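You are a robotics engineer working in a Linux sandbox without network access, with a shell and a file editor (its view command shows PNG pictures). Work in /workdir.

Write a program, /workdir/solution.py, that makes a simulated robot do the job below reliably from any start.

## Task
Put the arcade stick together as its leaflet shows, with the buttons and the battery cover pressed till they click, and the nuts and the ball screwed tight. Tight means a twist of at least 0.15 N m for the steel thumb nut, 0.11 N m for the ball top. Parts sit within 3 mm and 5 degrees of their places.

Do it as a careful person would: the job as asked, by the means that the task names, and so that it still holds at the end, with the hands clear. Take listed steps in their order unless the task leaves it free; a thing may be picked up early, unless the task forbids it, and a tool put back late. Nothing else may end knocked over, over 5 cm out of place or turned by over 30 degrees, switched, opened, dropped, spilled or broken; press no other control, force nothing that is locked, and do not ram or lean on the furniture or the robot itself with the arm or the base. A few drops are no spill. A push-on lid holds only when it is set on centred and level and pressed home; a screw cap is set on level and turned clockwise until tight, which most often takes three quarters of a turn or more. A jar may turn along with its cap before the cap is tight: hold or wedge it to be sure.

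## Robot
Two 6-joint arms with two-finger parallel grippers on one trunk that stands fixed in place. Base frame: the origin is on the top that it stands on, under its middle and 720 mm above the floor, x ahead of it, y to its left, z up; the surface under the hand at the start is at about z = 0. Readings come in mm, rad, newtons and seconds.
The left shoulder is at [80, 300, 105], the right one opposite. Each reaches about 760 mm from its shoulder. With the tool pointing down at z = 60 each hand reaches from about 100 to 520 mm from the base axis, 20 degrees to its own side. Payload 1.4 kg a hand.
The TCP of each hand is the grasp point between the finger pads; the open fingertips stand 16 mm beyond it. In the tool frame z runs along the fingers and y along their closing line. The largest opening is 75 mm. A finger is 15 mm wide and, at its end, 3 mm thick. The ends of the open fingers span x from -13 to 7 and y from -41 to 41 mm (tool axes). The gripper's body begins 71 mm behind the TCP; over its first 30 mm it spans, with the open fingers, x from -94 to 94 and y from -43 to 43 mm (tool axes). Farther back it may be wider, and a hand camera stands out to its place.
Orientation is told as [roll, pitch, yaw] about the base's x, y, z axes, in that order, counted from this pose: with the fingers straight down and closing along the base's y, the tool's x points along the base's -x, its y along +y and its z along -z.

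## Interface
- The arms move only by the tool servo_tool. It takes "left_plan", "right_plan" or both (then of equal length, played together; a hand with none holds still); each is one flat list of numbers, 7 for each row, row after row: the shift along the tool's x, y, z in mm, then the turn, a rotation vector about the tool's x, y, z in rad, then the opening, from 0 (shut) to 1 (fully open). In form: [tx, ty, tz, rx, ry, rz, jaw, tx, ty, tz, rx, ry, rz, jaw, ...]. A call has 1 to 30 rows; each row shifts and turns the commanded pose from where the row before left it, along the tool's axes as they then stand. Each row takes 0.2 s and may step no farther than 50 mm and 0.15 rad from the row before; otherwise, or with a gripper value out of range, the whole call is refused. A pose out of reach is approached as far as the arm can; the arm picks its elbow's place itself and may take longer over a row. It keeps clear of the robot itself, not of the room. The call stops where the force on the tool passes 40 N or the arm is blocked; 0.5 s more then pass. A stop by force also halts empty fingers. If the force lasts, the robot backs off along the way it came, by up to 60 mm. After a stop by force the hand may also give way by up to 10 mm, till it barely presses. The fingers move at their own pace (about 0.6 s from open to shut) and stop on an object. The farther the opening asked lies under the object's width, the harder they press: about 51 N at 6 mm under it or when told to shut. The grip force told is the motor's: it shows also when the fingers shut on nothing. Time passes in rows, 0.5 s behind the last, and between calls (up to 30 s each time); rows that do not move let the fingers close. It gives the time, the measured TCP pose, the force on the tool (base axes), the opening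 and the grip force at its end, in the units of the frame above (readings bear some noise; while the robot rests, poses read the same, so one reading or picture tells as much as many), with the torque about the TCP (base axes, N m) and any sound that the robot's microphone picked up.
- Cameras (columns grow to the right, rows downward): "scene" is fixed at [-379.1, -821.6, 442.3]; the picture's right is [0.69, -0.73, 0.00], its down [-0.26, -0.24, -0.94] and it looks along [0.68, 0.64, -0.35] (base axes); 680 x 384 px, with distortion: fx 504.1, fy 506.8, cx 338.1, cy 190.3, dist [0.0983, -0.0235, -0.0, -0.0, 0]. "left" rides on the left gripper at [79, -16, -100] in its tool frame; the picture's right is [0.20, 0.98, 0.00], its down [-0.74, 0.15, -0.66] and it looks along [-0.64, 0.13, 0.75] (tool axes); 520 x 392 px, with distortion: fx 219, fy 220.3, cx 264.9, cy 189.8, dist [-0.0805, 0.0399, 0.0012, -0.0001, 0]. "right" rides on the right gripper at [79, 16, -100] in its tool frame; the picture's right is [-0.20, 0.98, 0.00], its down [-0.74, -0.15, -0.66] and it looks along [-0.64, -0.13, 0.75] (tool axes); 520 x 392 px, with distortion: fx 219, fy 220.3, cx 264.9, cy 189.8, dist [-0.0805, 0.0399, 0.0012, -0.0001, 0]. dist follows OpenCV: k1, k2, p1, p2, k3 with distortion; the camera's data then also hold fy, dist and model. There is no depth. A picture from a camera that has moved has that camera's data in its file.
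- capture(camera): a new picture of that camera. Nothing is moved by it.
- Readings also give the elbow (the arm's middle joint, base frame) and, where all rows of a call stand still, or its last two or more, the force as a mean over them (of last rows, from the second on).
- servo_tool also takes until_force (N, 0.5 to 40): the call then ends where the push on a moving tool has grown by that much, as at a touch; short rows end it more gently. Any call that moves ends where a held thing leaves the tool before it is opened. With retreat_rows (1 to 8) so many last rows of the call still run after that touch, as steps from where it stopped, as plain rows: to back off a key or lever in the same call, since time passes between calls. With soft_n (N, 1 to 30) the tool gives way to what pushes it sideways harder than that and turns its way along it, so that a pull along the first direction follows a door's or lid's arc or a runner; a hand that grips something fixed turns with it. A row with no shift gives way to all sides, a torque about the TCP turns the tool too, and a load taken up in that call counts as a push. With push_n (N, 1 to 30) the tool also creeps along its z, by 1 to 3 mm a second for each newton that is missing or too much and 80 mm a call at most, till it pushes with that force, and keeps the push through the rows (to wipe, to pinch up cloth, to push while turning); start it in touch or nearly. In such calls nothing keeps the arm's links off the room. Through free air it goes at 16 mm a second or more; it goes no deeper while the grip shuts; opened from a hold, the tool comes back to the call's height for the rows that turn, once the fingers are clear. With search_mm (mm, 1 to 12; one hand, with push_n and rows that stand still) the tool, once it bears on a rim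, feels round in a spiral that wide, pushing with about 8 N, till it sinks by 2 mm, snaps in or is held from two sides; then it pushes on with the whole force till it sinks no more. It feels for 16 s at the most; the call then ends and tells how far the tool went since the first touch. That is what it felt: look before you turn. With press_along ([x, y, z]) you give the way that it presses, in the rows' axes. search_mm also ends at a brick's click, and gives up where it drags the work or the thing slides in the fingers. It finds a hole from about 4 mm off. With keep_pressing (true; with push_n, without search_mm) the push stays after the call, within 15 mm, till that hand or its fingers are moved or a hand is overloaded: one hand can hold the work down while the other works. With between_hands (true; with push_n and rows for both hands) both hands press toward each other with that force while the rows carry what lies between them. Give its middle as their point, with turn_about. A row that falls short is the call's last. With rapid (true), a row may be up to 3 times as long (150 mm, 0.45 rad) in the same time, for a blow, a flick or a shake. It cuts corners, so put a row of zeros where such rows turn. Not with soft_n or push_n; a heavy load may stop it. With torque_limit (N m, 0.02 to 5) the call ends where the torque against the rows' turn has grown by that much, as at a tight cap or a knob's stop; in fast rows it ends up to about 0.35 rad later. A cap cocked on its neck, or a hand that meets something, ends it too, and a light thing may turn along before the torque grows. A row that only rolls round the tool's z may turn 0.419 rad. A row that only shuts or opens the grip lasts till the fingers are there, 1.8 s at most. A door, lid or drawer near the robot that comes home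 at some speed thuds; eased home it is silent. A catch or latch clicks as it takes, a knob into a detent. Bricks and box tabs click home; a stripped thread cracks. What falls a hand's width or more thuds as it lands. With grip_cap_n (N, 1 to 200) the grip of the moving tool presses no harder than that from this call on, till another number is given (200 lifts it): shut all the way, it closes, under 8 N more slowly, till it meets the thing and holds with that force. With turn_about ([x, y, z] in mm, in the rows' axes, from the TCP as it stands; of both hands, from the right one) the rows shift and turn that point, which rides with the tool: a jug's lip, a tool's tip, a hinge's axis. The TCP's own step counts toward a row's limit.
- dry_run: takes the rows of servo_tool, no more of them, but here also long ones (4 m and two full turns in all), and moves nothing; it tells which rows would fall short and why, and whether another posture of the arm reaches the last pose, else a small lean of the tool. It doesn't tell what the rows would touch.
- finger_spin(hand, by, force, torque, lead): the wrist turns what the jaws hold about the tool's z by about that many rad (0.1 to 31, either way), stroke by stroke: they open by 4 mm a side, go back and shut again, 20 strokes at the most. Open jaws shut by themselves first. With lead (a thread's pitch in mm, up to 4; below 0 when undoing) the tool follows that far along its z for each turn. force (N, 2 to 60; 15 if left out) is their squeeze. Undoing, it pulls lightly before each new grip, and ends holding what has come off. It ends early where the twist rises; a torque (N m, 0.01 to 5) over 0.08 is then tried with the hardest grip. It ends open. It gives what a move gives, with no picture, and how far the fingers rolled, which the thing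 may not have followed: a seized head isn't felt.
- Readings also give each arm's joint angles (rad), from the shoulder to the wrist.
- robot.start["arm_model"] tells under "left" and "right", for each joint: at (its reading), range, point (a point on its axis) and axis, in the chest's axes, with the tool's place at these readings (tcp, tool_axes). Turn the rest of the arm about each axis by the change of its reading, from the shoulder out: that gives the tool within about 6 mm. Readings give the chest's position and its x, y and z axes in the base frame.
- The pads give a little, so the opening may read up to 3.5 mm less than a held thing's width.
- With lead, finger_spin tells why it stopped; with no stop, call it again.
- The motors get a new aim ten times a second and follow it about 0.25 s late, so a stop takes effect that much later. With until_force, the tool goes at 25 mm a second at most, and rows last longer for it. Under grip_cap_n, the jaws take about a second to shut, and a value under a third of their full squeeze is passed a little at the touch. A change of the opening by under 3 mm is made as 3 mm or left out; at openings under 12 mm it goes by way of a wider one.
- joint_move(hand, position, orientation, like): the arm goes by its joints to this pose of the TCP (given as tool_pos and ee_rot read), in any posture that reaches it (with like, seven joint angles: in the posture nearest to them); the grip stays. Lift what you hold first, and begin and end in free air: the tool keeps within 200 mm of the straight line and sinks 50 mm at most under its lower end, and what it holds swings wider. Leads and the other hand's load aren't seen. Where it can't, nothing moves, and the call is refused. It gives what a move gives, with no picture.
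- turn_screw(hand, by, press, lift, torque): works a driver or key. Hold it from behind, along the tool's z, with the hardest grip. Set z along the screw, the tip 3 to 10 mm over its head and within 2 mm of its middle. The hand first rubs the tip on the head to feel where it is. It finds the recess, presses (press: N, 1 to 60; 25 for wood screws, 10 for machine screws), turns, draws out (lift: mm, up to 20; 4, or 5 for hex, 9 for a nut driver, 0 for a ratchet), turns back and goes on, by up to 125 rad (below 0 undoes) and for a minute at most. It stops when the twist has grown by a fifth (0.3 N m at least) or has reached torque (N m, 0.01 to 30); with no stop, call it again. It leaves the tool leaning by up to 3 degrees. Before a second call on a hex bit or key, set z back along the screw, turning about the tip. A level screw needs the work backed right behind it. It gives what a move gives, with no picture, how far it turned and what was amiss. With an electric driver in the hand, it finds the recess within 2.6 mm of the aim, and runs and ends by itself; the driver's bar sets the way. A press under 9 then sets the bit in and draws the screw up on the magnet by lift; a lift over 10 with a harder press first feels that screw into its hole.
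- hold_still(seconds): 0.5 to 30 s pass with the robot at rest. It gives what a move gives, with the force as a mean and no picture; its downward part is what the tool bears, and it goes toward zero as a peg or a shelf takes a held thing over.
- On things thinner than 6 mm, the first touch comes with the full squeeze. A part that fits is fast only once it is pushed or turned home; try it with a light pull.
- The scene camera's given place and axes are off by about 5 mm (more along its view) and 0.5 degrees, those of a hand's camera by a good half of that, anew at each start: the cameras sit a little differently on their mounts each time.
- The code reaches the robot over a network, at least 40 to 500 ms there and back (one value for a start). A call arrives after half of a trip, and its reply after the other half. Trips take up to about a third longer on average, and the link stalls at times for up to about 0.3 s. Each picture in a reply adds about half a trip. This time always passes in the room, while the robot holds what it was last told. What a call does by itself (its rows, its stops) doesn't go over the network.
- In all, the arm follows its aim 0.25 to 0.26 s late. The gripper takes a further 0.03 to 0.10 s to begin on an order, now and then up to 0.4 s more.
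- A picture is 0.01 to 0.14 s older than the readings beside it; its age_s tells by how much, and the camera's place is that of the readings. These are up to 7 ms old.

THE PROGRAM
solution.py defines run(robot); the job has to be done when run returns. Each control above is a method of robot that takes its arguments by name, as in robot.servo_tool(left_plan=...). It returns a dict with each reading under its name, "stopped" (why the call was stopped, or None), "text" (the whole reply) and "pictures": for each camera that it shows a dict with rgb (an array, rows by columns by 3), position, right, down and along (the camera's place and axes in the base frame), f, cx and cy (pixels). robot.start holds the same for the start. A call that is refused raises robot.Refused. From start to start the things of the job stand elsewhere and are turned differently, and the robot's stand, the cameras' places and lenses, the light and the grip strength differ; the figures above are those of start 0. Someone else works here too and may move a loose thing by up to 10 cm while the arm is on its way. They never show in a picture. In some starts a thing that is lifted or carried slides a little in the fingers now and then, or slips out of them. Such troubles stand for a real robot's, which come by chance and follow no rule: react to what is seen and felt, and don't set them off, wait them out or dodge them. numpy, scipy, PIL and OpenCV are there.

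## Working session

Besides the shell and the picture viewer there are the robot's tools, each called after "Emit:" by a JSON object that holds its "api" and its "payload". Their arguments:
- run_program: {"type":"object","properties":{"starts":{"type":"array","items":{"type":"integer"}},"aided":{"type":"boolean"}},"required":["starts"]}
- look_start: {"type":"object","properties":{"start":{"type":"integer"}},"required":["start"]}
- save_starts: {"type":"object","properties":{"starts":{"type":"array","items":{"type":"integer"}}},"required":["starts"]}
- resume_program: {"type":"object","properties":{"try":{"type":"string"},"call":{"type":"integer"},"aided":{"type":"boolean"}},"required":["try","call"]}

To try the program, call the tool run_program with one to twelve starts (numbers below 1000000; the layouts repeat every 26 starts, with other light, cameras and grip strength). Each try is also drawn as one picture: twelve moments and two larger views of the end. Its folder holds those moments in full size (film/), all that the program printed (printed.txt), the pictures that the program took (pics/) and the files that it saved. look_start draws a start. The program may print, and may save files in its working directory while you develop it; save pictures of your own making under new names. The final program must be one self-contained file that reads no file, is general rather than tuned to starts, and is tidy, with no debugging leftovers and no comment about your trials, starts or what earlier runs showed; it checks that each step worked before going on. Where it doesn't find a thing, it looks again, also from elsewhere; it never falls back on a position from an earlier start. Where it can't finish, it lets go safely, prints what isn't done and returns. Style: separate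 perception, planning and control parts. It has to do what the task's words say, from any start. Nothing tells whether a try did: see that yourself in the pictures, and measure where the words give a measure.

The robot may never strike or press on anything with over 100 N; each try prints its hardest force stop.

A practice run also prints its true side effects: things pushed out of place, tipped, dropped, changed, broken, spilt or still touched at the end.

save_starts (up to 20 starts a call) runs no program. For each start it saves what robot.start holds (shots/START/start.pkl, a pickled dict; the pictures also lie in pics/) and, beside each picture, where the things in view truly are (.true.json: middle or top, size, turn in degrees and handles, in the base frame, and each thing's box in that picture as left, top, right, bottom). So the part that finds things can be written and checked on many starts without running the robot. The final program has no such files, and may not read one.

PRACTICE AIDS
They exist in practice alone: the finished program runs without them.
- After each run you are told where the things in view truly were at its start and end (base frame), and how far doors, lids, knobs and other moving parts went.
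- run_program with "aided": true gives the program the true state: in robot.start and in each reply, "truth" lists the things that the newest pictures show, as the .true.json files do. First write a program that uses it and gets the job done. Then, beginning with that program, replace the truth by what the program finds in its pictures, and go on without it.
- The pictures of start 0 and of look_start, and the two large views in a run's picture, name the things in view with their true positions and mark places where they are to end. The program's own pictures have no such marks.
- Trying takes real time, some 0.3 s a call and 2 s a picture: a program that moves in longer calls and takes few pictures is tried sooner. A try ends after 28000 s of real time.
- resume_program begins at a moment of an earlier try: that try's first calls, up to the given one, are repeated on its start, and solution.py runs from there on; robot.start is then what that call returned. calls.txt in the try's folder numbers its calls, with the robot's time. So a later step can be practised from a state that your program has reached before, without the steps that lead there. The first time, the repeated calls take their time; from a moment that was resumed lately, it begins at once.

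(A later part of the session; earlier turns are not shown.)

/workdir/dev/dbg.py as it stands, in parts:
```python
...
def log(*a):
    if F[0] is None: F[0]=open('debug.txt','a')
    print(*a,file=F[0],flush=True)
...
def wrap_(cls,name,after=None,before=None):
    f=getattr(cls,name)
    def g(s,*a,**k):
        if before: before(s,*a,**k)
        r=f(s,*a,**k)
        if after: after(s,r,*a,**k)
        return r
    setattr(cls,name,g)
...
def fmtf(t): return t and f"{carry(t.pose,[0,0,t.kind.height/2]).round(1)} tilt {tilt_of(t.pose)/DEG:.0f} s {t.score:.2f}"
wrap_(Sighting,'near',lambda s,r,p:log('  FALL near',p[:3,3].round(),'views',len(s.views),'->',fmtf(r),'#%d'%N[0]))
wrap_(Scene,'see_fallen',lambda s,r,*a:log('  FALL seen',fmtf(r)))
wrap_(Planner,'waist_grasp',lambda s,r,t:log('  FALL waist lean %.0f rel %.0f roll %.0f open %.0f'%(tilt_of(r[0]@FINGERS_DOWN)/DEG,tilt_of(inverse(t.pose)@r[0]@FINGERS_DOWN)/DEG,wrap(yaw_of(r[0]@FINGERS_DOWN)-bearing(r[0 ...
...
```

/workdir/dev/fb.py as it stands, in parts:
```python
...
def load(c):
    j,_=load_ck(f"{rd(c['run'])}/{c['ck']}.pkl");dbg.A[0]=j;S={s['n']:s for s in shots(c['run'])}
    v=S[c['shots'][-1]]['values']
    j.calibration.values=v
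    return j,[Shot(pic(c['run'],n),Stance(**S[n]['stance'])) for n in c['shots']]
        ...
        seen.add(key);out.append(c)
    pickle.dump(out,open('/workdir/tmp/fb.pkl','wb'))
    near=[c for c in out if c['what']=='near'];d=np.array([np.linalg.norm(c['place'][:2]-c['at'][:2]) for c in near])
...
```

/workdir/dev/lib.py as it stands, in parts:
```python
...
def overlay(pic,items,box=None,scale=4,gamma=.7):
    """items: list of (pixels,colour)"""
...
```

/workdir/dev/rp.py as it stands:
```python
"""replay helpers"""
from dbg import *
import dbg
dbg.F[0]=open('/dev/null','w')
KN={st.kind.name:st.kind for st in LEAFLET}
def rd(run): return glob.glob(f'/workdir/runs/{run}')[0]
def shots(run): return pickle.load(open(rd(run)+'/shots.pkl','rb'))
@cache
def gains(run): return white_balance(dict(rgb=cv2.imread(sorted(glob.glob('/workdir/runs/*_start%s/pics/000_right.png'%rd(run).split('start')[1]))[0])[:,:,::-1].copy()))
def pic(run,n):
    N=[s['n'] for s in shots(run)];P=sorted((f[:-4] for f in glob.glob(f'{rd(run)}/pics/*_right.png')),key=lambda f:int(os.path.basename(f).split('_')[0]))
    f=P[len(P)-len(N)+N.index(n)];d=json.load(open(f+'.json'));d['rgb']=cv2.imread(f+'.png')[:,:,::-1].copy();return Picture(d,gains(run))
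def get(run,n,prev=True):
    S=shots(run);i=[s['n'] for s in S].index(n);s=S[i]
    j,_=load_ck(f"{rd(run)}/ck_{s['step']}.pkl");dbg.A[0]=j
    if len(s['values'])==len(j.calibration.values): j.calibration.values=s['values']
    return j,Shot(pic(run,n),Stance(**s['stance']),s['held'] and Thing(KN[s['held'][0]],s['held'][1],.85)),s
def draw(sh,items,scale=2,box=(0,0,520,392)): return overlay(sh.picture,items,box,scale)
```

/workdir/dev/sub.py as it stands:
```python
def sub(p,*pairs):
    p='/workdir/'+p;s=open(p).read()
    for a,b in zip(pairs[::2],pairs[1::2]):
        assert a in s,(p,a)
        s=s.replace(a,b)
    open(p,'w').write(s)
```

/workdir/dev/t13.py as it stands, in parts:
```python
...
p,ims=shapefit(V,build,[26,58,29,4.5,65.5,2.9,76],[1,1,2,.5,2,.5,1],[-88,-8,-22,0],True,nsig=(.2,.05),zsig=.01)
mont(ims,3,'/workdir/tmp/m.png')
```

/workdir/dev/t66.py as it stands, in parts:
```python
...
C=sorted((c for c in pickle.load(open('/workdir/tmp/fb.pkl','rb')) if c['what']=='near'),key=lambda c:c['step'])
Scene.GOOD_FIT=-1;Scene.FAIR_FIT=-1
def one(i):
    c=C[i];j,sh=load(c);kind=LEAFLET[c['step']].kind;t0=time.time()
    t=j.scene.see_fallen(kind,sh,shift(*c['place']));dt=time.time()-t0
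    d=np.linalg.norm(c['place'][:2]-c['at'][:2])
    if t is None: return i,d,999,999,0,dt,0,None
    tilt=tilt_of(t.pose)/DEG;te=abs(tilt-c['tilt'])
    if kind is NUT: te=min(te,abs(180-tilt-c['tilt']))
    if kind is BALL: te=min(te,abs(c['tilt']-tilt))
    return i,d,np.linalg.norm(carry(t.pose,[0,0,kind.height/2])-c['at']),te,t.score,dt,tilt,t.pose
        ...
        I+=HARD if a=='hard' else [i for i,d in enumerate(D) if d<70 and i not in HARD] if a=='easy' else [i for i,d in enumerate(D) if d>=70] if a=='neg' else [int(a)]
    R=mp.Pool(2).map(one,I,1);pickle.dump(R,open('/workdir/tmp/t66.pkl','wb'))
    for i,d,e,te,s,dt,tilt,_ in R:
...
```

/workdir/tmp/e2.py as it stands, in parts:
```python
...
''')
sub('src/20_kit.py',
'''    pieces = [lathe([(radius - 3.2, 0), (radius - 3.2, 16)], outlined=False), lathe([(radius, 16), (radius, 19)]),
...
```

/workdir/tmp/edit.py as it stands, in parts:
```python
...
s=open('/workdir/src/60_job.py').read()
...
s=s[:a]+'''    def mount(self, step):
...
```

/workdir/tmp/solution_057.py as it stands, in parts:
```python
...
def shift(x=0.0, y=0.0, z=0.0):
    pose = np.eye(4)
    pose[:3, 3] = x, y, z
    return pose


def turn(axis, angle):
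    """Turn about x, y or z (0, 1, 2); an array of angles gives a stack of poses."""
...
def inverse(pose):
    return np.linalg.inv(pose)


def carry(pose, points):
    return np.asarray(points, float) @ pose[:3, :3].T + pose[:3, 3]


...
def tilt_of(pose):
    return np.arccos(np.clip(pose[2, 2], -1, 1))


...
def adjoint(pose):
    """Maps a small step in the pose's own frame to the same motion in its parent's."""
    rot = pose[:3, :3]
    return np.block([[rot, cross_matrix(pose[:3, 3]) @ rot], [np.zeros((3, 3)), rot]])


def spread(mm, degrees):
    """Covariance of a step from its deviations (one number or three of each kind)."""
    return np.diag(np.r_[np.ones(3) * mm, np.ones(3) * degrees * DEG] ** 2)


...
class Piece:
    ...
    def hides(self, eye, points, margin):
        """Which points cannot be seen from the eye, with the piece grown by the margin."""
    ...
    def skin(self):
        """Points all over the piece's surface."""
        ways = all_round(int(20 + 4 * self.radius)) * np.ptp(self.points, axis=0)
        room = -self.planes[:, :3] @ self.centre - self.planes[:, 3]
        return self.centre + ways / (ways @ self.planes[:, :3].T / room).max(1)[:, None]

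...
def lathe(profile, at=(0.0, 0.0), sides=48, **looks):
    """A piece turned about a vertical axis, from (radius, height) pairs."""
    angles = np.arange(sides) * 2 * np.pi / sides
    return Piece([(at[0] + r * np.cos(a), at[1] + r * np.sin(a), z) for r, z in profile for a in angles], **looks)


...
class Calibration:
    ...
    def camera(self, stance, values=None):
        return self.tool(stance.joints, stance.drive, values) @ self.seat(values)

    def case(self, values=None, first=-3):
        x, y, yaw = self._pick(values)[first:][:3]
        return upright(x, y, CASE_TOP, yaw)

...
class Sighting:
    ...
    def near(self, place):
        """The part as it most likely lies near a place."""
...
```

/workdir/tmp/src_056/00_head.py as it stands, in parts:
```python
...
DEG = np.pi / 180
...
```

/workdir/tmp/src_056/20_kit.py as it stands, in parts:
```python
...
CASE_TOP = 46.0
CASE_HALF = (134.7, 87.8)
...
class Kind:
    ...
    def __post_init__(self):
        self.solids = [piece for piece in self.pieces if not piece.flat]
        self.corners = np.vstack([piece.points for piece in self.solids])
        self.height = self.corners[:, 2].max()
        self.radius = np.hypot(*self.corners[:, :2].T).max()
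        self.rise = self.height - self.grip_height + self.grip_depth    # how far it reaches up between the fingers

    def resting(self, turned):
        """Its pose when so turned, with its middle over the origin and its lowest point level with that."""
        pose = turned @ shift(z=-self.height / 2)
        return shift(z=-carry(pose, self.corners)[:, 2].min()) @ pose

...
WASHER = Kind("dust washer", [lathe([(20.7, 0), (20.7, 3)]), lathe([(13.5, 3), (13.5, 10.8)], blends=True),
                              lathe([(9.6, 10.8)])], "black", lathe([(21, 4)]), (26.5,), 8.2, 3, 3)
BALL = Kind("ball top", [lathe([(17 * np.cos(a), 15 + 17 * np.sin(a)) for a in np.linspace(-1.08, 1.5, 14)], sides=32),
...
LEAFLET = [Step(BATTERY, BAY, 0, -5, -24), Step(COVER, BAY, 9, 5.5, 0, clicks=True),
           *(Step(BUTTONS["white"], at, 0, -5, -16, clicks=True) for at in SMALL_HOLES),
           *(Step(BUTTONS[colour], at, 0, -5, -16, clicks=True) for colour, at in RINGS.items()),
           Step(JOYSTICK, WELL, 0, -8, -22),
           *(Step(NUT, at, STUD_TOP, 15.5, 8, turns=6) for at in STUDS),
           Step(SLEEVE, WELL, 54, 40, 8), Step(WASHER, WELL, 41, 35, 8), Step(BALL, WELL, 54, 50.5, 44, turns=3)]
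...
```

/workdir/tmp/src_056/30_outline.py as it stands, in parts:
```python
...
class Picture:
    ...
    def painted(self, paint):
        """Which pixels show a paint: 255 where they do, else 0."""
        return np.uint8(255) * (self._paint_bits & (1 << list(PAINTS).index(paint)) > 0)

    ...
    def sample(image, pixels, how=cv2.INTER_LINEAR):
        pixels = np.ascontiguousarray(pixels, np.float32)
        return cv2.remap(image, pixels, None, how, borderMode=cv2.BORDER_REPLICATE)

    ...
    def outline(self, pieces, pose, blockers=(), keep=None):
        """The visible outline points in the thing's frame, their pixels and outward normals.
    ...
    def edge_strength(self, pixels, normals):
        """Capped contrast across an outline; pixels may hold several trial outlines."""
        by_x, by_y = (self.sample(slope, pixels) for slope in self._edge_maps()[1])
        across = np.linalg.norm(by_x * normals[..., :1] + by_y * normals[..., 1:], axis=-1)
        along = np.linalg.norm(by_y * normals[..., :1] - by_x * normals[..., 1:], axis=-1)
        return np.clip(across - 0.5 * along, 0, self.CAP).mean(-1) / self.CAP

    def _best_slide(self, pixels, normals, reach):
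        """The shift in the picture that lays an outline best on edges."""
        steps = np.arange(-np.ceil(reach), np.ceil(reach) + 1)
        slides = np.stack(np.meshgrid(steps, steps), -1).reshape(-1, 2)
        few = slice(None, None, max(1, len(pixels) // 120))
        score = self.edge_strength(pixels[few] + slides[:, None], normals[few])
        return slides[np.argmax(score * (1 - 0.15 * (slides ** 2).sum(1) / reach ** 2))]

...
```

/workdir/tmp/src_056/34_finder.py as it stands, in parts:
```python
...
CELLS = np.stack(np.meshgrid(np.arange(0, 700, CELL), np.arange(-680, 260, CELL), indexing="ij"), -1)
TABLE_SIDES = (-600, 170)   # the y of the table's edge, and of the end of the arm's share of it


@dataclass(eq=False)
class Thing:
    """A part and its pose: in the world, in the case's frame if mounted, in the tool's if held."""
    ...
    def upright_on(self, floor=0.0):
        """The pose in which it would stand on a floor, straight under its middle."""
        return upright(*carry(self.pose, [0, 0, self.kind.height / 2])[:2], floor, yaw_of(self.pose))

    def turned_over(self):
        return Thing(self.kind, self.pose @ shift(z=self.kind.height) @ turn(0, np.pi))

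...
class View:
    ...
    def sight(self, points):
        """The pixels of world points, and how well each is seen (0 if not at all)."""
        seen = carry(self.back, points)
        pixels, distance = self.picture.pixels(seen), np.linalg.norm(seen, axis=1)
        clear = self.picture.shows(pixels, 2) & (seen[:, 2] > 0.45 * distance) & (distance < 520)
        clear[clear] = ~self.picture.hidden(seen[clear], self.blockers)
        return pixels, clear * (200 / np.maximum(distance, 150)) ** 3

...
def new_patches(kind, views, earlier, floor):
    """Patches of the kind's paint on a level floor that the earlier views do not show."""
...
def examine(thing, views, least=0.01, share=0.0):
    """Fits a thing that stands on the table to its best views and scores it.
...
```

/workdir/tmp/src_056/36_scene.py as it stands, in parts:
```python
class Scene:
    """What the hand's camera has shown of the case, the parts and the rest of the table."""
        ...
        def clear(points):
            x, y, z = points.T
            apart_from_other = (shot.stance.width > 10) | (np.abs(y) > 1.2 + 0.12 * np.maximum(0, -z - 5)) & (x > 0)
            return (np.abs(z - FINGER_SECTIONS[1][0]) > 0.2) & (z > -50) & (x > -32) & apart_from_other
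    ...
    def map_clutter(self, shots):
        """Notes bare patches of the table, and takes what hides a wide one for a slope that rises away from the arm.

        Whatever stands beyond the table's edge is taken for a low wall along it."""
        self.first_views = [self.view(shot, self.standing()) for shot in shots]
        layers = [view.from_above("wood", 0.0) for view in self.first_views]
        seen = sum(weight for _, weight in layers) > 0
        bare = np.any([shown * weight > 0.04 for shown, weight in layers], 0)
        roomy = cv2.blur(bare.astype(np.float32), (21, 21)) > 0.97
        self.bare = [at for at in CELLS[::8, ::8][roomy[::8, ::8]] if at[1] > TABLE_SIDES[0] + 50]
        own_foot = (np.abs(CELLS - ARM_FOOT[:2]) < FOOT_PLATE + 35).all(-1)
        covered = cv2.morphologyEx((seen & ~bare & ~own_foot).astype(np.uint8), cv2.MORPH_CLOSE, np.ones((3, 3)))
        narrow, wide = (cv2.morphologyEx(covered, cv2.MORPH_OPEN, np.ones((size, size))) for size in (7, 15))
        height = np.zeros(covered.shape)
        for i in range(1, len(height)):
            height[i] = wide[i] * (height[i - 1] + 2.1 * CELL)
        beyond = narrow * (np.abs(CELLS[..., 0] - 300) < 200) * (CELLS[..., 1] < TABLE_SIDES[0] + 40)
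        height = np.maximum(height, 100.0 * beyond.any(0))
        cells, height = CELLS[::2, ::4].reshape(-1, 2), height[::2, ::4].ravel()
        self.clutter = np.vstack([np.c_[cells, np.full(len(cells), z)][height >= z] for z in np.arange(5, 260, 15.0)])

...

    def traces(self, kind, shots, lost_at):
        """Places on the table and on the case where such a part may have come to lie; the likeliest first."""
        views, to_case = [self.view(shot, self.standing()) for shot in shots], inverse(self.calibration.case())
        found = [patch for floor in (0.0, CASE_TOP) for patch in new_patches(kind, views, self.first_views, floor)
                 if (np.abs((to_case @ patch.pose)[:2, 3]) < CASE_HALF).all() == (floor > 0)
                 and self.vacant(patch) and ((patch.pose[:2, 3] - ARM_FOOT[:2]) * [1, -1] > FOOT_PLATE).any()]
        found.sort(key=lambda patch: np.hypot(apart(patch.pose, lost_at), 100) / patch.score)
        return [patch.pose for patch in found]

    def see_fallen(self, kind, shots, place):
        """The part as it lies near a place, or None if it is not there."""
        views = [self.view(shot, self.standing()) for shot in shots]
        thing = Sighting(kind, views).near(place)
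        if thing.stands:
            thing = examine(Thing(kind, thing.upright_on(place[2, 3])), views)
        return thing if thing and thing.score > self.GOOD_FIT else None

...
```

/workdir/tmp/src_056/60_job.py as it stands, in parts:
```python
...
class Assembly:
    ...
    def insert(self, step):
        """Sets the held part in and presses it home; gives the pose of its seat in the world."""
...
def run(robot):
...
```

```bash
cd /workdir && cat > tmp/prof.py <<'EOF'
import sys;sys.path.insert(0,'/workdir/dev');sys.argv=['x','-']
from t66 import *
import cProfile,pstats
cProfile.run('one(93)','/workdir/tmp/prof')
pstats.Stats('/workdir/tmp/prof').sort_stats('cumtime').print_stats(22)
EOF
OMP_NUM_THREADS=1 python tmp/prof.py | cut -c1-150 | tail -28; cat src/10_geometry.py | sed -n 60,200p
```

```text
   Ordered by: cumulative time
   List reduced from 409 to 22 due to restriction <22>

   ncalls  tottime  percall  cumtime  percall filename:lineno(function)
        1    0.000    0.000   26.025   26.025 {built-in method builtins.exec}
        1    0.000    0.000   26.025   26.025 <string>:1(<module>)
        1    0.007    0.007   26.025   26.025 /workdir/dev/t66.py:7(one)
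      2/1    0.001    0.000   25.666   25.666 /workdir/dev/dbg.py:23(g)
        1    0.000    0.000   25.666   25.666 /workdir/src/36_scene.py:170(see_fallen)
        1    0.001    0.001   25.558   25.558 /workdir/src/35_fallen.py:55(near)
      207    0.257    0.001   17.970    0.087 /workdir/src/35_fallen.py:22(_likeness)
       14    0.003    0.000   16.892    1.207 {built-in method builtins.sorted}
      187    0.005    0.000   16.885    0.090 /workdir/src/35_fallen.py:57(<genexpr>)
     3492    0.639    0.000   10.766    0.003 /workdir/src/30_outline.py:119(hidden)
     1836    0.298    0.000    9.189    0.005 /workdir/src/30_outline.py:95(outline)
  1039/10    0.004    0.000    8.669    0.867 {built-in method builtins.max}
       21    0.007    0.000    8.668    0.413 /workdir/src/35_fallen.py:41(_refined)
      252    0.010    0.000    7.549    0.030 /workdir/src/34_finder.py:65(fit)
      252    0.191    0.001    7.540    0.030 /workdir/src/30_outline.py:156(fit)
   159984    4.699    0.000    6.801    0.000 /workdir/src/10_geometry.py:148(hides)
     1656    0.190    0.000    6.703    0.004 /workdir/src/34_finder.py:49(sight)
   153832    0.204    0.000    3.372    0.000 /workdir/src/10_geometry.py:31(inverse)
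    17712    2.591    0.000    3.107    0.000 /workdir/src/30_outline.py:51(pixels)
      828    1.123    0.001    2.906    0.004 /workdir/src/30_outline.py:127(edge_strength)
     3672    0.678    0.000    2.815    0.001 /workdir/src/30_outline.py:76(_rim)


def cross_matrix(v):
    return np.array([[0, -v[2], v[1]], [v[2], 0, -v[0]], [-v[1], v[0], 0]])


def adjoint(pose):
    """Maps a small step in the pose's own frame to the same motion in its parent's."""
    rot = pose[:3, :3]
    return np.block([[rot, cross_matrix(pose[:3, 3]) @ rot], [np.zeros((3, 3)), rot]])


def spread(mm, degrees):
    """Covariance of a step from its deviations (one number or three of each kind)."""
    return np.diag(np.r_[np.ones(3) * mm, np.ones(3) * degrees * DEG] ** 2)


def jacobian(function, at, delta=1e-5):
    base = function(at)
    return np.stack([(function(at + delta * e) - base) / delta for e in np.eye(len(at))], -1)


FINGERS_DOWN = np.diag([-1.0, 1.0, -1.0, 1.0])
ARM_FOOT = np.array([60.0, -300.0, 105.0])
FOOT_PLATE = np.array([45.0, 100.0])    # half its length and width
SHOULDER_OUT, UPPER_ARM, FOREARM, WRIST_DROP = 20.0, 264.0, (245.0, 60.0), 74.0
WRIST_TO_TCP = np.array([44.0, 0.0, 166.25])
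JOINT_LOW = np.array([-2.583, -1.536, 0.035, -1.536, 0.035, -2.059])
JOINT_HIGH = np.array([3.019, 2.059, 3.054, 1.536, 3.107, 2.059])


def arm_frames(joints):
    """Frames of the shoulder, the elbow, the two wrist joints and the tool."""
    q = np.moveaxis(np.asarray(joints), -1, 0)
    shoulder = shift(*ARM_FOOT) @ turn(2, q[0]) @ shift(SHOULDER_OUT) @ turn(1, q[1])
    elbow = shoulder @ shift(z=UPPER_ARM) @ turn(1, q[2] - np.pi / 2)
    pitch = elbow @ shift(FOREARM[0], 0, FOREARM[1]) @ turn(1, q[3] - np.pi / 2)
    wrist = pitch @ shift(z=-WRIST_DROP)
    tool = wrist @ turn(0, np.pi / 2 - q[4]) @ turn(2, -q[5]) @ FINGERS_DOWN @ shift(*WRIST_TO_TCP)
    return shoulder, elbow, pitch, wrist, tool


def tool_at(joints):
    return arm_frames(joints)[-1]


def joints_for(tool):
    """Elbow-up joint angles for a tool pose (or a stack); NaN where it is out of reach."""
    wrist = tool[..., :3, 3] - tool[..., :3, :3] @ WRIST_TO_TCP - ARM_FOOT
    swing = np.arctan2(wrist[..., 1], wrist[..., 0])
    m = turn(2, -swing) @ tool @ FINGERS_DOWN
    pitch = np.arctan2(m[..., 0, 2], m[..., 2, 2])
    side = -np.arcsin(np.clip(m[..., 1, 2], -1, 1))
    roll = np.arctan2(m[..., 1, 0], m[..., 1, 1])
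    out = np.hypot(wrist[..., 0], wrist[..., 1]) - SHOULDER_OUT + WRIST_DROP * np.sin(pitch)
    up = wrist[..., 2] + WRIST_DROP * np.cos(pitch)
    forearm = np.hypot(*FOREARM)
    cos = (out ** 2 + up ** 2 - UPPER_ARM ** 2 - forearm ** 2) / (2 * UPPER_ARM * forearm)
    bend = np.arccos(np.where(np.abs(cos) < 1, cos, np.nan))
    shoulder = np.arctan2(out, up) - np.arctan2(forearm * np.sin(bend), UPPER_ARM + forearm * np.cos(bend))
    elbow = bend + np.arctan2(FOREARM[1], FOREARM[0])
    return np.stack([swing, shoulder, elbow, pitch + np.pi - shoulder - elbow, np.pi / 2 - side, -roll], -1)


def joint_room(joints):
    """How far the nearest joint is from its limit; negative where the pose is out of reach."""
    return np.nan_to_num(np.minimum(joints - JOINT_LOW, JOINT_HIGH - joints).min(-1), nan=-1.0)


def all_round(count):
    """Directions spread evenly over the sphere."""
    up, swing = np.linspace(1, -1, count), np.arange(count) * np.pi * (3 - np.sqrt(5))
    return np.c_[np.sqrt(1 - up ** 2)[:, None] * np.c_[np.cos(swing), np.sin(swing)], up]


class Piece:
    """A convex solid, or a flat mark, given by its corner points.

    Its outline may not show at all, or may blend into the other pieces of the same thing.
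    It has that thing's paint, unless it is dark."""

    def __init__(self, points, outlined=True, blends=False, dark=False):
        self.points = np.asarray(points, float)
        self.outlined, self.blends, self.dark = outlined, blends, dark
        self.flat = np.ptp(self.points[:, 2]) < 1e-6
        self.centre = self.points.mean(0)
        self.radius = np.linalg.norm(self.points - self.centre, axis=1).max()
        if not self.flat:
            self.planes = np.unique(ConvexHull(self.points).equations.round(6), axis=0)

    def hides(self, eye, points, margin):
        """Which points cannot be seen from the eye, with the piece grown by the margin."""
        hidden = np.zeros(len(points), bool)
        if self.flat:
            return hidden
        rays, middle = points - eye, self.centre - eye
        aside = middle @ middle - (rays @ middle) ** 2 / np.einsum("ij,ij->i", rays, rays)
        near = aside < (self.radius + 2 * abs(margin)) ** 2
        if near.any():
            rate = self.planes[:, :3] @ rays[near].T + 1e-12
            cross = (margin - self.planes[:, :3] @ eye - self.planes[:, 3])[:, None] / rate
            enter, leave = np.where(rate < 0, cross, -np.inf).max(0), np.where(rate > 0, cross, np.inf).min(0)
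            hidden[near] = (enter < leave) & (enter < 1) & (leave > 0)
        return hidden

    def distance(self, points):
        """A lower bound of each point's distance from the piece; negative inside."""
        return (self.planes[:, :3] @ points.T + self.planes[:, 3:]).max(0)

    @cached_property
    def skin(self):
        """Points all over the piece's surface."""
        ways = all_round(int(20 + 4 * self.radius)) * np.ptp(self.points, axis=0)
        room = -self.planes[:, :3] @ self.centre - self.planes[:, 3]
        return self.centre + ways / (ways @ self.planes[:, :3].T / room).max(1)[:, None]

    @cached_property
    def lid(self):
        """Points on the piece's top, a few mm apart."""
        top = self.points[:, 2].max()
        rim = self.points[self.points[:, 2] > top - 0.35 * np.ptp(self.points[:, 2])]
        low, high = rim.min(0), rim.max(0)
        grid = np.stack(np.meshgrid(*(np.linspace(low[i], high[i], int((high[i] - low[i]) / 6) + 2) for i in (0, 1)),
                                    top - 0.01), -1).reshape(-1, 3)
        return np.vstack([rim[::1 + len(rim) // 40], grid[self.distance(grid) < 0.5]])


def lathe(profile, at=(0.0, 0.0), sides=48, **looks):
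    """A piece turned about a vertical axis, from (radius, height) pairs."""
    angles = np.arange(sides) * 2 * np.pi / sides
    return Piece([(at[0] + r * np.cos(a), at[1] + r * np.sin(a), z) for r, z in profile for a in angles], **looks)


def block(half_x, half_y, heights, at=(0.0, 0.0), corner=0.0, **looks):
    """A box, or with one height a flat rectangle, whose upright edges may be rounded."""
    arc = np.linspace(0, np.pi / 2, 5 if corner else 1)
    return Piece([(at[0] + sx * (half_x - corner + corner * np.cos(a)),
                   at[1] + sy * (half_y - corner + corner * np.sin(a)), z)
                  for z in heights for sx in (-1, 1) for sy in (-1, 1) for a in arc], **looks)
```

```bash
cd /workdir && sed -n 1,60p src/10_geometry.py && cat src/00_head.py && cat dev/lib.py | head -30 && cat dev/sub.py
```

```text
# ======================================================================== geometry

def shift(x=0.0, y=0.0, z=0.0):
    pose = np.eye(4)
    pose[:3, 3] = x, y, z
    return pose


def turn(axis, angle):
    """Turn about x, y or z (0, 1, 2); an array of angles gives a stack of poses."""
    cos, sin = np.cos(angle), np.sin(angle)
    i, j = (axis + 1) % 3, (axis + 2) % 3
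    pose = np.zeros(np.shape(angle) + (4, 4)) + np.eye(4)
    pose[..., i, i] = pose[..., j, j] = cos
    pose[..., j, i], pose[..., i, j] = sin, -sin
    return pose


def nudge(step):
    """Pose of six numbers: a shift, then a rotation vector."""
    pose = shift(*step[:3])
    pose[:3, :3] = Rotation.from_rotvec(step[3:]).as_matrix()
    return pose


def step_of(pose):
    """The six numbers of a pose, or of each pose in a stack."""
    return np.concatenate([pose[..., :3, 3], Rotation.from_matrix(pose[..., :3, :3]).as_rotvec()], -1)


def inverse(pose):
    return np.linalg.inv(pose)


def carry(pose, points):
    return np.asarray(points, float) @ pose[:3, :3].T + pose[:3, 3]


def upright(x, y, z, yaw=0.0):
    return shift(x, y, z) @ turn(2, yaw)


def yaw_of(pose):
    return np.arctan2(pose[1, 0] - pose[0, 1], pose[0, 0] + pose[1, 1])


def tilt_of(pose):
    return np.arccos(np.clip(pose[2, 2], -1, 1))


def apart(pose, other):
    """The distance of two poses as seen from above."""
    return np.linalg.norm(pose[:2, 3] - other[:2, 3])


def wrap(angle, period=2 * np.pi):
    return (angle + period / 2) % period - period / 2


def cross_matrix(v):
"""Assemble the arcade stick with the right arm, in the order of its leaflet.

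Lengths are in mm and angles in rad. A pose is a 4 x 4 matrix. The world frame is
the base frame, levelled so that z = 0 is the table. The file has five parts:
geometry, the kit, perception, planning and control, and the job that uses them.
"""
from collections import Counter
from contextlib import suppress
from dataclasses import dataclass
from functools import cache, cached_property, lru_cache
from itertools import islice, product

import cv2
import numpy as np
from scipy.ndimage import gaussian_filter1d
from scipy.optimize import least_squares
from scipy.spatial import ConvexHull
from scipy.spatial.transform import Rotation

DEG = np.pi / 180


class Trouble(Exception):
    """A step did not work out."""


class Lost(Trouble):
    """A part is neither in the hand nor standing on the table."""


import glob,pickle,json,sys,os
for _f in sorted(glob.glob('/workdir/src/*.py')):
    exec(compile(open(_f).read(),_f,'exec'),globals())
from mont import mont
np.set_printoptions(precision=2,suppress=True,linewidth=200)
def overlay(pic,items,box=None,scale=4,gamma=.7):
    """items: list of (pixels,colour)"""
    allp=np.vstack([i[0] for i in items]) if items else None
    if box is None:
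        c=(allp.min(0)+allp.max(0))/2;h=max(np.ptp(allp,axis=0).max()/2+8,10);box=(c[0]-h,c[1]-h,c[0]+h,c[1]+h);scale=scale*75/(2*h)
    W=int((box[2]-box[0])*scale);H=int((box[3]-box[1])*scale)
    M=np.array([[scale,0,-box[0]*scale],[0,scale,-box[1]*scale]],float)
    im=cv2.warpAffine((255*(pic.rgb[:,:,::-1]/255.)**gamma).astype(np.uint8),M,(W,H),flags=cv2.INTER_CUBIC)
    for p,col in items:
        for u in p@M[:,:2].T+M[:,2]: cv2.circle(im,(int(u[0]*16),int(u[1]*16)),16,col,-1,cv2.LINE_AA,4)
    return im
def truth_of(st):
    T={}
    for c in ('scene','left','right'):
        for t in json.load(open(f'/workdir/shots/{st%26}/pics/000_{c}.true.json'))['things']: T[(t['name'],tuple(t['centre']))]=t
    return list(T.values())
def sub(p,*pairs):
    p='/workdir/'+p;s=open(p).read()
    for a,b in zip(pairs[::2],pairs[1::2]):
        assert a in s,(p,a)
        s=s.replace(a,b)
    open(p,'w').write(s)
```

```bash
cd /workdir && cp -r src tmp/src_057 && cat > src/35_fallen.py <<'EOF'

class Imprint:
    """A view laid on a level plane round a point, so that a part is matched with it at many places at once."""
    SLIDE, SPAN, WAYS = 50, 60, 8   # cells that the part may be shifted and may reach out; directions of edges

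    def __init__(self, view, kind, middle):
        self.view, self.kind, self.middle, self.cell = view, kind, middle, 0.6 + kind.size / 50
        steps = np.arange(-self.SLIDE - self.SPAN, self.SLIDE + self.SPAN + 1) * self.cell
        cells = middle + np.stack(np.meshgrid(steps, steps, 0.0, indexing="ij"), -1).reshape(-1, 3)
        pixels, weight = (layer.reshape(len(steps), len(steps), -1) for layer in view.sight(cells))
        picture = view.picture
        edges = [picture.edge_strength(pixels, turn(2, way * np.pi / self.WAYS)[:2, 0]) - 0.3 for way in range(self.WAYS)]
        paints = [picture.sample(cv2.GaussianBlur(picture.painted(paint), (0, 0), 1.5), pixels) / 255 - 0.5
                  for paint in (kind.paint, "black")]
        layers = np.float32(edges + paints) * (weight[..., 0] > 0)
        self.windows = sliding_window_view(layers, (2 * self.SLIDE + 1,) * 2, (1, 2))

    def _cells(self, points):
        """Where points of the world show on the plane, in cells from its middle."""
        eye = self.view.camera[:3, 3]
        depth = (self.middle[2] - eye[2]) / (points[..., 2:] - eye[2])
        return (eye + (points - eye) * depth - self.middle)[..., :2] / self.cell

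    def likeness(self, pose, shifts):
        """How well paints and edges speak for a pose of the part, at each of some shifts."""
        kind, view = self.kind, self.view
        rim, _, normals = view.picture.outline(kind.pieces, view.back @ pose)
        eye = carry(inverse(pose), view.camera[:3, 3])
        shown = ~np.any([piece.hides(eye, kind.skin, -0.15) for piece in kind.solids], 0)
        ways = np.round(np.arctan2(normals[:, 1], normals[:, 0]) * self.WAYS / np.pi).astype(int) % self.WAYS
        points, layers = np.vstack([rim, kind.skin[shown]]), np.r_[ways, self.WAYS + kind.dark[shown]]
        stride = 1 + len(points) // 150
        cells = np.clip(np.round(self._cells(carry(pose, points[::stride]))), -self.SPAN, self.SPAN) + self.SPAN
        scores = stride * self.windows[layers[::stride], *cells.astype(int).T].sum(0)
        middle = carry(pose, [0, 0, kind.height / 2])
        slides = np.clip(np.round(self._cells(middle + shifts) - self._cells(middle)), -self.SLIDE, self.SLIDE)
        return scores[*(slides + self.SLIDE).astype(int).T]


class Sighting:
    """Finds the pose of a part that may lie any way up, from several views of it."""
    VIEW_NOISE = spread(0.5, 0.5)

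    def __init__(self, kind, views, place):
        self.kind, self.views, self.place = kind, views, place
        self.imprints = [Imprint(view, kind, carry(place, [0, 0, kind.height / 2])) for view in views]

    def _lying(self):
        """The part every way up, with its lowest point on the place's floor."""
        steps = 2 * int(5.5 + self.kind.size / 16)
        for tilt, spin in product(np.linspace(0, np.pi, steps + 1), (0, np.pi / 2) if self.kind.period else (0,)):
            count = 2 * steps if self.kind.period else int(1.5 + (2 * steps - 1) * np.sin(tilt))
            pose = self.kind.resting(turn(1, tilt) @ turn(2, spin))
            yield from self.place @ turn(2, np.arange(count) * 2 * np.pi / count) @ pose

    def _placed(self, pose, shifts):
        """The pose at the best of some shifts, and its likeness there."""
        scores = sum(imprint.likeness(pose, shifts) for imprint in self.imprints)
        return scores.max(), shift(*shifts[scores.argmax()]) @ pose

    def _refined(self, likeness, pose):
        """The part laid on the edges of all views, and the weight of what speaks for it; upright counts more."""
        to_foot = adjoint(shift(z=self.kind.height / 2))
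        covariance = to_foot @ spread(1.5, 5.0) @ to_foot.T
        for view in self.views * 2:
            covariance = covariance + self.VIEW_NOISE
            fit = view.fit(self.kind.pieces, pose, covariance, 3.0)
            pose, covariance = fit.pose, np.linalg.inv(np.linalg.inv(covariance) + fit.information)
        fits = [view.fit(self.kind.pieces, pose, 2 * self.VIEW_NOISE, 2.0) for view in self.views]
        seen = sum(fit.seen for fit in fits)
        thing = Thing(self.kind, pose, sum(fit.seen * fit.support for fit in fits) / (seen + 5))
        return (seen * (thing.score - 0.6) + 0.3 * likeness) * (1.25 if thing.stands else 1.0), thing

    def guesses(self, shifts):
        """The likeliest ways for the part to lie, so far shifted from the place, each with its weight."""
        placed = sorted((self._placed(pose, shifts) for pose in self._lying()), key=lambda pair: -pair[0])
        standing = next(pair for pair in placed if tilt_of(pair[1]) < DEG)
        return [self._refined(*pair) for pair in placed[:20] + [standing]]
EOF
python - <<'EOF'
import sys;sys.path.insert(0,'/workdir/dev')
from sub import sub
sub('src/00_head.py','import numpy as np\n','import numpy as np\nfrom numpy.lib.stride_tricks import sliding_window_view\n')
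sub('src/30_outline.py','''        """Capped contrast across an outline; pixels may hold several trial outlines."""''','''        """Capped contrast, from 0 to 1, across edges with such normals at a grid of pixels."""''',
'0, self.CAP).mean(-1) / self.CAP','0, self.CAP) / self.CAP',
'score = self.edge_strength(pixels[few] + slides[:, None], normals[few])','score = self.edge_strength(pixels[few] + slides[:, None], normals[few]).mean(1)')
sub('src/20_kit.py','''        self.rise = self.height''','''        self.size = np.linalg.norm(self.corners - [0, 0, self.height / 2], axis=1).max()
        self.skin = np.vstack([piece.skin for piece in self.solids])
        self.dark = np.concatenate([np.full(len(piece.skin), piece.dark) for piece in self.solids])
        self.rise = self.height''',
'''                              lathe([(9.6, 10.8)])], "black"''','''                              lathe([(9.6, 10.8)]), lathe([(9.6, 0)])], "black"''')
sub('src/36_scene.py','''        views = [self.view(shot, self.standing()) for shot in shots]
        thing = Sighting(kind, views).near(place)
        if thing.stands:
            thing = examine(Thing(kind, thing.upright_on(place[2, 3])), views)
''','''        solids = [(piece, pose) for piece, pose in self.standing()
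                  if np.linalg.norm((carry(pose, piece.centre) - place[:3, 3])[:2]) < 70 + kind.size + piece.radius]
        views, guesses = [self.view(shot, solids) for shot in shots], []
        steps = np.arange(-22 - 0.6 * kind.size, 22 + 0.6 * kind.size, 1.5)
        for floor, levels in FLOORS.items():
            shifts = np.array([at for at in product(steps, steps, levels) if np.hypot(*at[:2]) < steps[-1]])
            shifts = shifts[self.floor_under(carry(place, shifts)) == floor]
            if len(shifts):
                guesses += Sighting(kind, views, shift(*place[:2, 3], floor)).guesses(shifts)
        thing = max(guesses, key=lambda pair: pair[0])[1]
        if thing.stands:
            foot, floor = thing.pose[2, 3], self.floor_under(thing.pose[:3, 3])
            thing = examine(Thing(kind, thing.upright_on(floor if abs(foot - floor) < 4 else foot)), views)
''',
'''    def traces(self''','''    def floor_under(self, points):
        """The height of the case's top for points over it, else that of the table."""
        return CASE_TOP * (np.abs(carry(inverse(self.calibration.case()), points)[..., :2]) < CASE_HALF).all(-1)

    def traces(self''',
'''        views, to_case = [self.view(shot, self.standing()) for shot in shots], inverse(self.calibration.case())
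        found = [patch for floor in (0.0, CASE_TOP) for patch in new_patches(kind, views, self.first_views, floor)
                 if (np.abs((to_case @ patch.pose)[:2, 3]) < CASE_HALF).all() == (floor > 0)
''','''        views = [self.view(shot, self.standing()) for shot in shots]
        found = [patch for floor in FLOORS for patch in new_patches(kind, views, self.first_views, floor)
                 if self.floor_under(patch.pose[:3, 3]) == floor
''')
sub('src/34_finder.py','''share of it
''','''share of it
# Where a fallen part may rest, and how far above that; on the case it may sink into a hole or lie on other parts.
FLOORS = {0.0: (0,), CASE_TOP: range(-16, 9, 4)}
''')
sub('dev/dbg.py',"wrap_(Sighting,'near',lambda s,r,p:log('  FALL near',p[:3,3].round(),'views',len(s.views),'->',fmtf(r),'#%d'%N[0]))\nwrap_(Scene,'see_fallen',lambda s,r,*a:log('  FALL seen',fmtf(r)))",
"def a_fallen(s,r,k,sh,p): log('  FALL near',p[:3,3].round(),'views',len(sh),'->',fmtf(r),'#%d'%N[0]);log('  FALL seen',fmtf(r))\nwrap_(Scene,'see_fallen',a_fallen)")
EOF
time OMP_NUM_THREADS=1 python dev/t66.py - hard
```

```text
11 battery pack [ -26. -104.   15.] 90 off 26 z0 | err 13 tilt 156 s 0.68 t 19 WRONG
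15 battery pack [322.   6.  17.] 0 off 6 z0 | err 30 tilt 143 s 0.19 t 19 WRONG
26 battery cover [ 211. -116.   53.] 0 off 27 z0 | err 1 tilt 0 s 0.99 t 40 ok
35 white button [ 336. -282.   60.] 0 off 26 z0 | err 1 tilt 0 s 0.99 t 15 ok
36 white button [ 312. -287.   54.] 40 off 3 z46 | err 2 tilt 40 s 0.95 t 16 ok
42 white button [ 427. -541.   15.] 121 off 20 z0 | err 7 tilt 118 s 0.88 t 7 WRONG
55 white button [ 355. -322.   46.] 0 off 3 z46 | err 1 tilt 0 s 0.97 t 18 ok
58 white button [ 369. -560.   14.] 80 off 24 z0 | err 1 tilt 79 s 0.71 t 8 ok
65 green button [ 521. -226.   14.] 177 off 12 z0 | err 2 tilt 159 s 0.77 t 10 WRONG
66 green button [ 460. -482.   16.] 80 off 17 z0 | err 42 tilt 169 s 0.43 t 10 WRONG
67 green button [ 460. -482.   16.] 80 off 53 z0 | err 57 tilt 82 s 0.89 t 10 WRONG
81 red button [ 308. -349.   14.] 180 off 11 z0 | err 3 tilt 149 s 0.74 t 20 WRONG
93 purple button [ 212. -249.   50.] 48 off 4 z46 | err 2 tilt 48 s 0.87 t 13 ok
94 purple button [ 290. -238.   53.] 29 off 3 z46 | err 2 tilt 0 s 0.62 t 14 WRONG
97 orange button [ 233. -130.   38.] 80 off 7 z46 | err 14 tilt 93 s 0.55 t 10 WRONG
108 joystick unit [ 276. -119.   75.] 78 off 34 z46 | err 25 tilt 102 s 0.63 t 93 WRONG
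109 joystick unit [ 276. -119.   75.] 78 off 52 z46 | err 2 tilt 79 s 0.84 t 145 ok
111 joystick unit [ 452. -144.   38.] 0 off 46 z0 | err 1 tilt 0 s 0.97 t 76 ok
116 joystick unit [ 322. -132.   84.] 0 off 57 z0 | err 1 tilt 0 s 0.97 t 133 ok
117 joystick unit [ 322. -132.   84.] 0 off 42 z46 | err 1 tilt 0 s 0.98 t 151 ok
124 joystick unit [ 496. -153.   38.] 0 off 44 z0 | err 1 tilt 0 s 0.96 t 75 ok
134 thumb nut [ 249. -274.   11.] 90 off 5 z0 | err 9 tilt 82 s 0.68 t 17 WRONG
160 shaft sleeve [ 232. -114.   71.] 0 off 1 z46 | err 2 tilt 0 s 0.97 t 9 ok
162 dust washer [231. -12.   6.] 180 off 10 z0 | err 2 tilt 178 s 0.96 t 12 ok
0.62 right 13 wrong 7; 0.66 right 13 wrong 6; 0.7 right 13 wrong 4; 0.73 right 12 wrong 4; of 24 t 39.2
real	7m56.174s
user	15m5.077s
sys	0m2.339s
```

```bash
cd /workdir && cat > dev/t65.py <<'EOF'
"""montage of the close views of some benchmark cases, with the last result of t66"""
from fb import *
C=sorted((c for c in pickle.load(open('/workdir/tmp/fb.pkl','rb')) if c['what']=='near'),key=lambda c:c['step'])
R_={r[0]:r[-1] for r in pickle.load(open('/workdir/tmp/t66.pkl','rb'))}
rows=[]
for i in map(int,sys.argv[1:]):
    c=C[i];j,sh=load(c);row=[];kind=LEAFLET[c['step']].kind
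    for s in sh:
        v=j.scene.view(s,j.scene.standing());p=s.picture.pixels(carry(v.back,c['at']));R=95 if c['step']==10 else 36
        it=[(s.picture.outline(kind.pieces,v.back@R_[i],v.blockers)[1],(0,255,0))] if R_.get(i) is not None else []
        im=cv2.resize(overlay(s.picture,it,(p[0]-R,p[1]-R,p[0]+R,p[1]+R),230/2/R),(230,230))
        cv2.putText(im,str(i),(3,18),0,.6,(0,255,255),2);row.append(im)
    rows.append(np.hstack(row+[np.zeros_like(row[0])]*(4-len(row))))
cv2.imwrite('/workdir/tmp/m.png',np.vstack(rows))
EOF
OMP_NUM_THREADS=1 python dev/t65.py 94 97 134 81 108
```

```text
(no output)
```

View /workdir/tmp/m.png

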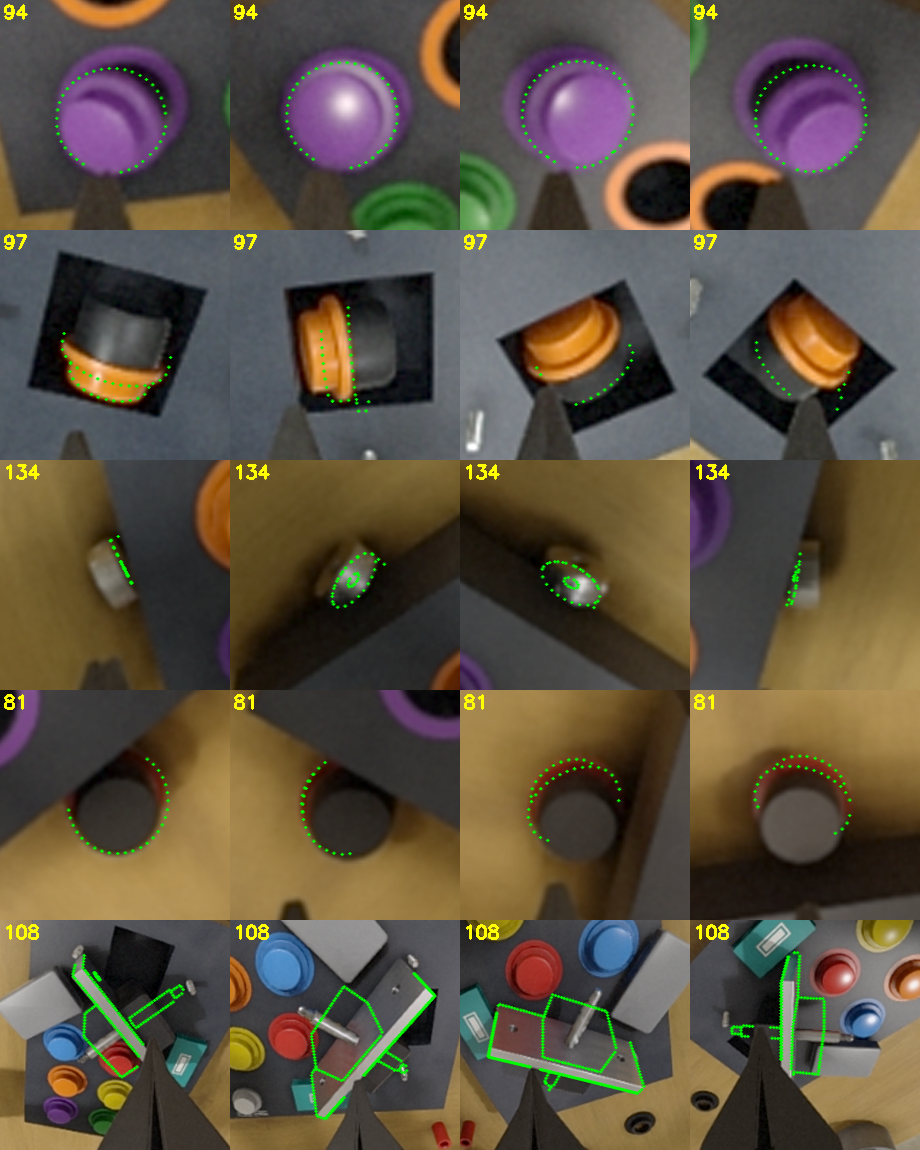

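```bash
cd /workdir && python - <<'EOF'
import sys;sys.path.insert(0,'/workdir/dev')
from sub import sub
sub('src/35_fallen.py','''        standing = next(pair for pair in placed if tilt_of(pair[1]) < DEG)
        return [self._refined(*pair) for pair in placed[:20] + [standing]]
''','''        _, best_of_each_tilt = np.unique([round(tilt_of(pose) / DEG) for _, pose in placed], return_index=True)
        return [self._refined(*placed[i]) for i in {*range(12), *best_of_each_tilt}]
''',
'''and the weight of what speaks for it; upright counts more."""''','''and the weight of what speaks for it; lying flat counts more."""''',
'''        return (seen * (thing.score - 0.6) + 0.3 * likeness) * (1.25 if thing.stands else 1.0), thing
''','''        flat = thing.stands or thing.turned_over().stands
        return (seen * (thing.score - 0.6) + 0.3 * likeness) * (1.25 if flat else 1.0), thing
''')
sub('dev/t66.py',"Scene.GOOD_FIT=-1","""_g=Sighting.guesses;G=[]
def g_(s,sh):
    r=_g(s,sh);G.extend(r);return r
Sighting.guesses=g_
_r=Sighting._refined
def r_(s,l,p):
    w,t=_r(s,l,p);t.like=l;t.seed=tilt_of(p)/DEG;return w,t
Sighting._refined=r_
Scene.GOOD_FIT=-1""","    t=j.scene.see_fallen(kind,sh,shift(*c['place']));dt=time.time()-t0\n","""    G.clear();t=j.scene.see_fallen(kind,sh,shift(*c['place']));dt=time.time()-t0
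    pickle.dump([(w,x.like,x.seed,x.score,x.pose) for w,x in G],open(f'/workdir/tmp/g{i}.pkl','wb'))
""")
EOF
cat > dev/t67.py <<'EOF'
from fb import *
C=sorted((c for c in pickle.load(open('/workdir/tmp/fb.pkl','rb')) if c['what']=='near'),key=lambda c:c['step'])
for i in map(int,sys.argv[1:]):
    c=C[i];kind=LEAFLET[c['step']].kind;print(i,kind.name,c['tilt'])
    G=sorted(pickle.load(open(f'/workdir/tmp/g{i}.pkl','rb')),key=lambda g:-g[0])
    for n,(w,l,seed,s,P) in enumerate(G):
        e=np.linalg.norm(carry(P,[0,0,kind.height/2])-c['at']);t=tilt_of(P)/DEG
        if n<3 or e<6 and abs(t-c['tilt'])<15 and n<12: print('  ',n,'w %.0f like %.0f seed %.0f s %.2f err %.0f tilt %.0f'%(w,l,seed,s,e,t))
EOF
time OMP_NUM_THREADS=1 python dev/t66.py - 108 94 134 81 65 58 42 && python dev/t67.py 108 94 134 81 65
```

```text
108 joystick unit [ 276. -119.   75.] 78 off 34 z46 | err 25 tilt 102 s 0.63 t 87 WRONG
94 purple button [ 290. -238.   53.] 29 off 3 z46 | err 2 tilt 0 s 0.62 t 13 WRONG
134 thumb nut [ 249. -274.   11.] 90 off 5 z0 | err 5 tilt 115 s 0.66 t 20 WRONG
81 red button [ 308. -349.   14.] 180 off 11 z0 | err 3 tilt 149 s 0.74 t 22 WRONG
65 green button [ 521. -226.   14.] 177 off 12 z0 | err 2 tilt 159 s 0.77 t 9 WRONG
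58 white button [ 369. -560.   14.] 80 off 24 z0 | err 1 tilt 79 s 0.71 t 8 ok
42 white button [ 427. -541.   15.] 121 off 20 z0 | err 7 tilt 118 s 0.88 t 6 WRONG
0.62 right 1 wrong 5; 0.66 right 1 wrong 4; 0.7 right 1 wrong 3; 0.73 right 0 wrong 3; of 7 t 23.6
108 joystick unit 78
   0 w 62 like 131 seed 100 s 0.63 err 25 tilt 102
   1 w 8 like 151 seed 120 s 0.56 err 20 tilt 120
   2 w -58 like 176 seed 140 s 0.49 err 9 tilt 148
   5 w -130 like 75 seed 70 s 0.47 err 4 tilt 69
   9 w -257 like 124 seed 80 s 0.33 err 4 tilt 82
94 purple button 29
   0 w 82 like 207 seed 15 s 0.62 err 2 tilt 10
   1 w 81 like 212 seed 30 s 0.72 err 1 tilt 30
   2 w 79 like 201 seed 45 s 0.72 err 1 tilt 32
   3 w 73 like 214 seed 45 s 0.66 err 0 tilt 32
   4 w 71 like 201 seed 30 s 0.67 err 0 tilt 29
   5 w 68 like 205 seed 45 s 0.65 err 1 tilt 35
   6 w 65 like 208 seed 15 s 0.62 err 1 tilt 15
   9 w 52 like 203 seed 15 s 0.54 err 5 tilt 23
134 thumb nut 90
   0 w 10 like 13 seed 120 s 0.66 err 5 tilt 115
   1 w 10 like 16 seed 105 s 0.64 err 3 tilt 106
   2 w 9 like 14 seed 75 s 0.64 err 8 tilt 82
81 red button 180
   0 w 29 like 40 seed 150 s 0.74 err 3 tilt 149
   1 w 29 like 7 seed 180 s 0.84 err 2 tilt 173
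   2 w 27 like 37 seed 150 s 0.74 err 3 tilt 147
65 green button 177
   0 w 30 like 30 seed 165 s 0.77 err 2 tilt 159
   1 w 27 like 24 seed 150 s 0.76 err 2 tilt 156
   2 w 27 like 25 seed 150 s 0.75 err 2 tilt 147
   9 w 3 like 10 seed 180 s 0.60 err 4 tilt 177
real	1m28.274s
user	2m40.563s
sys	0m0.622s
```

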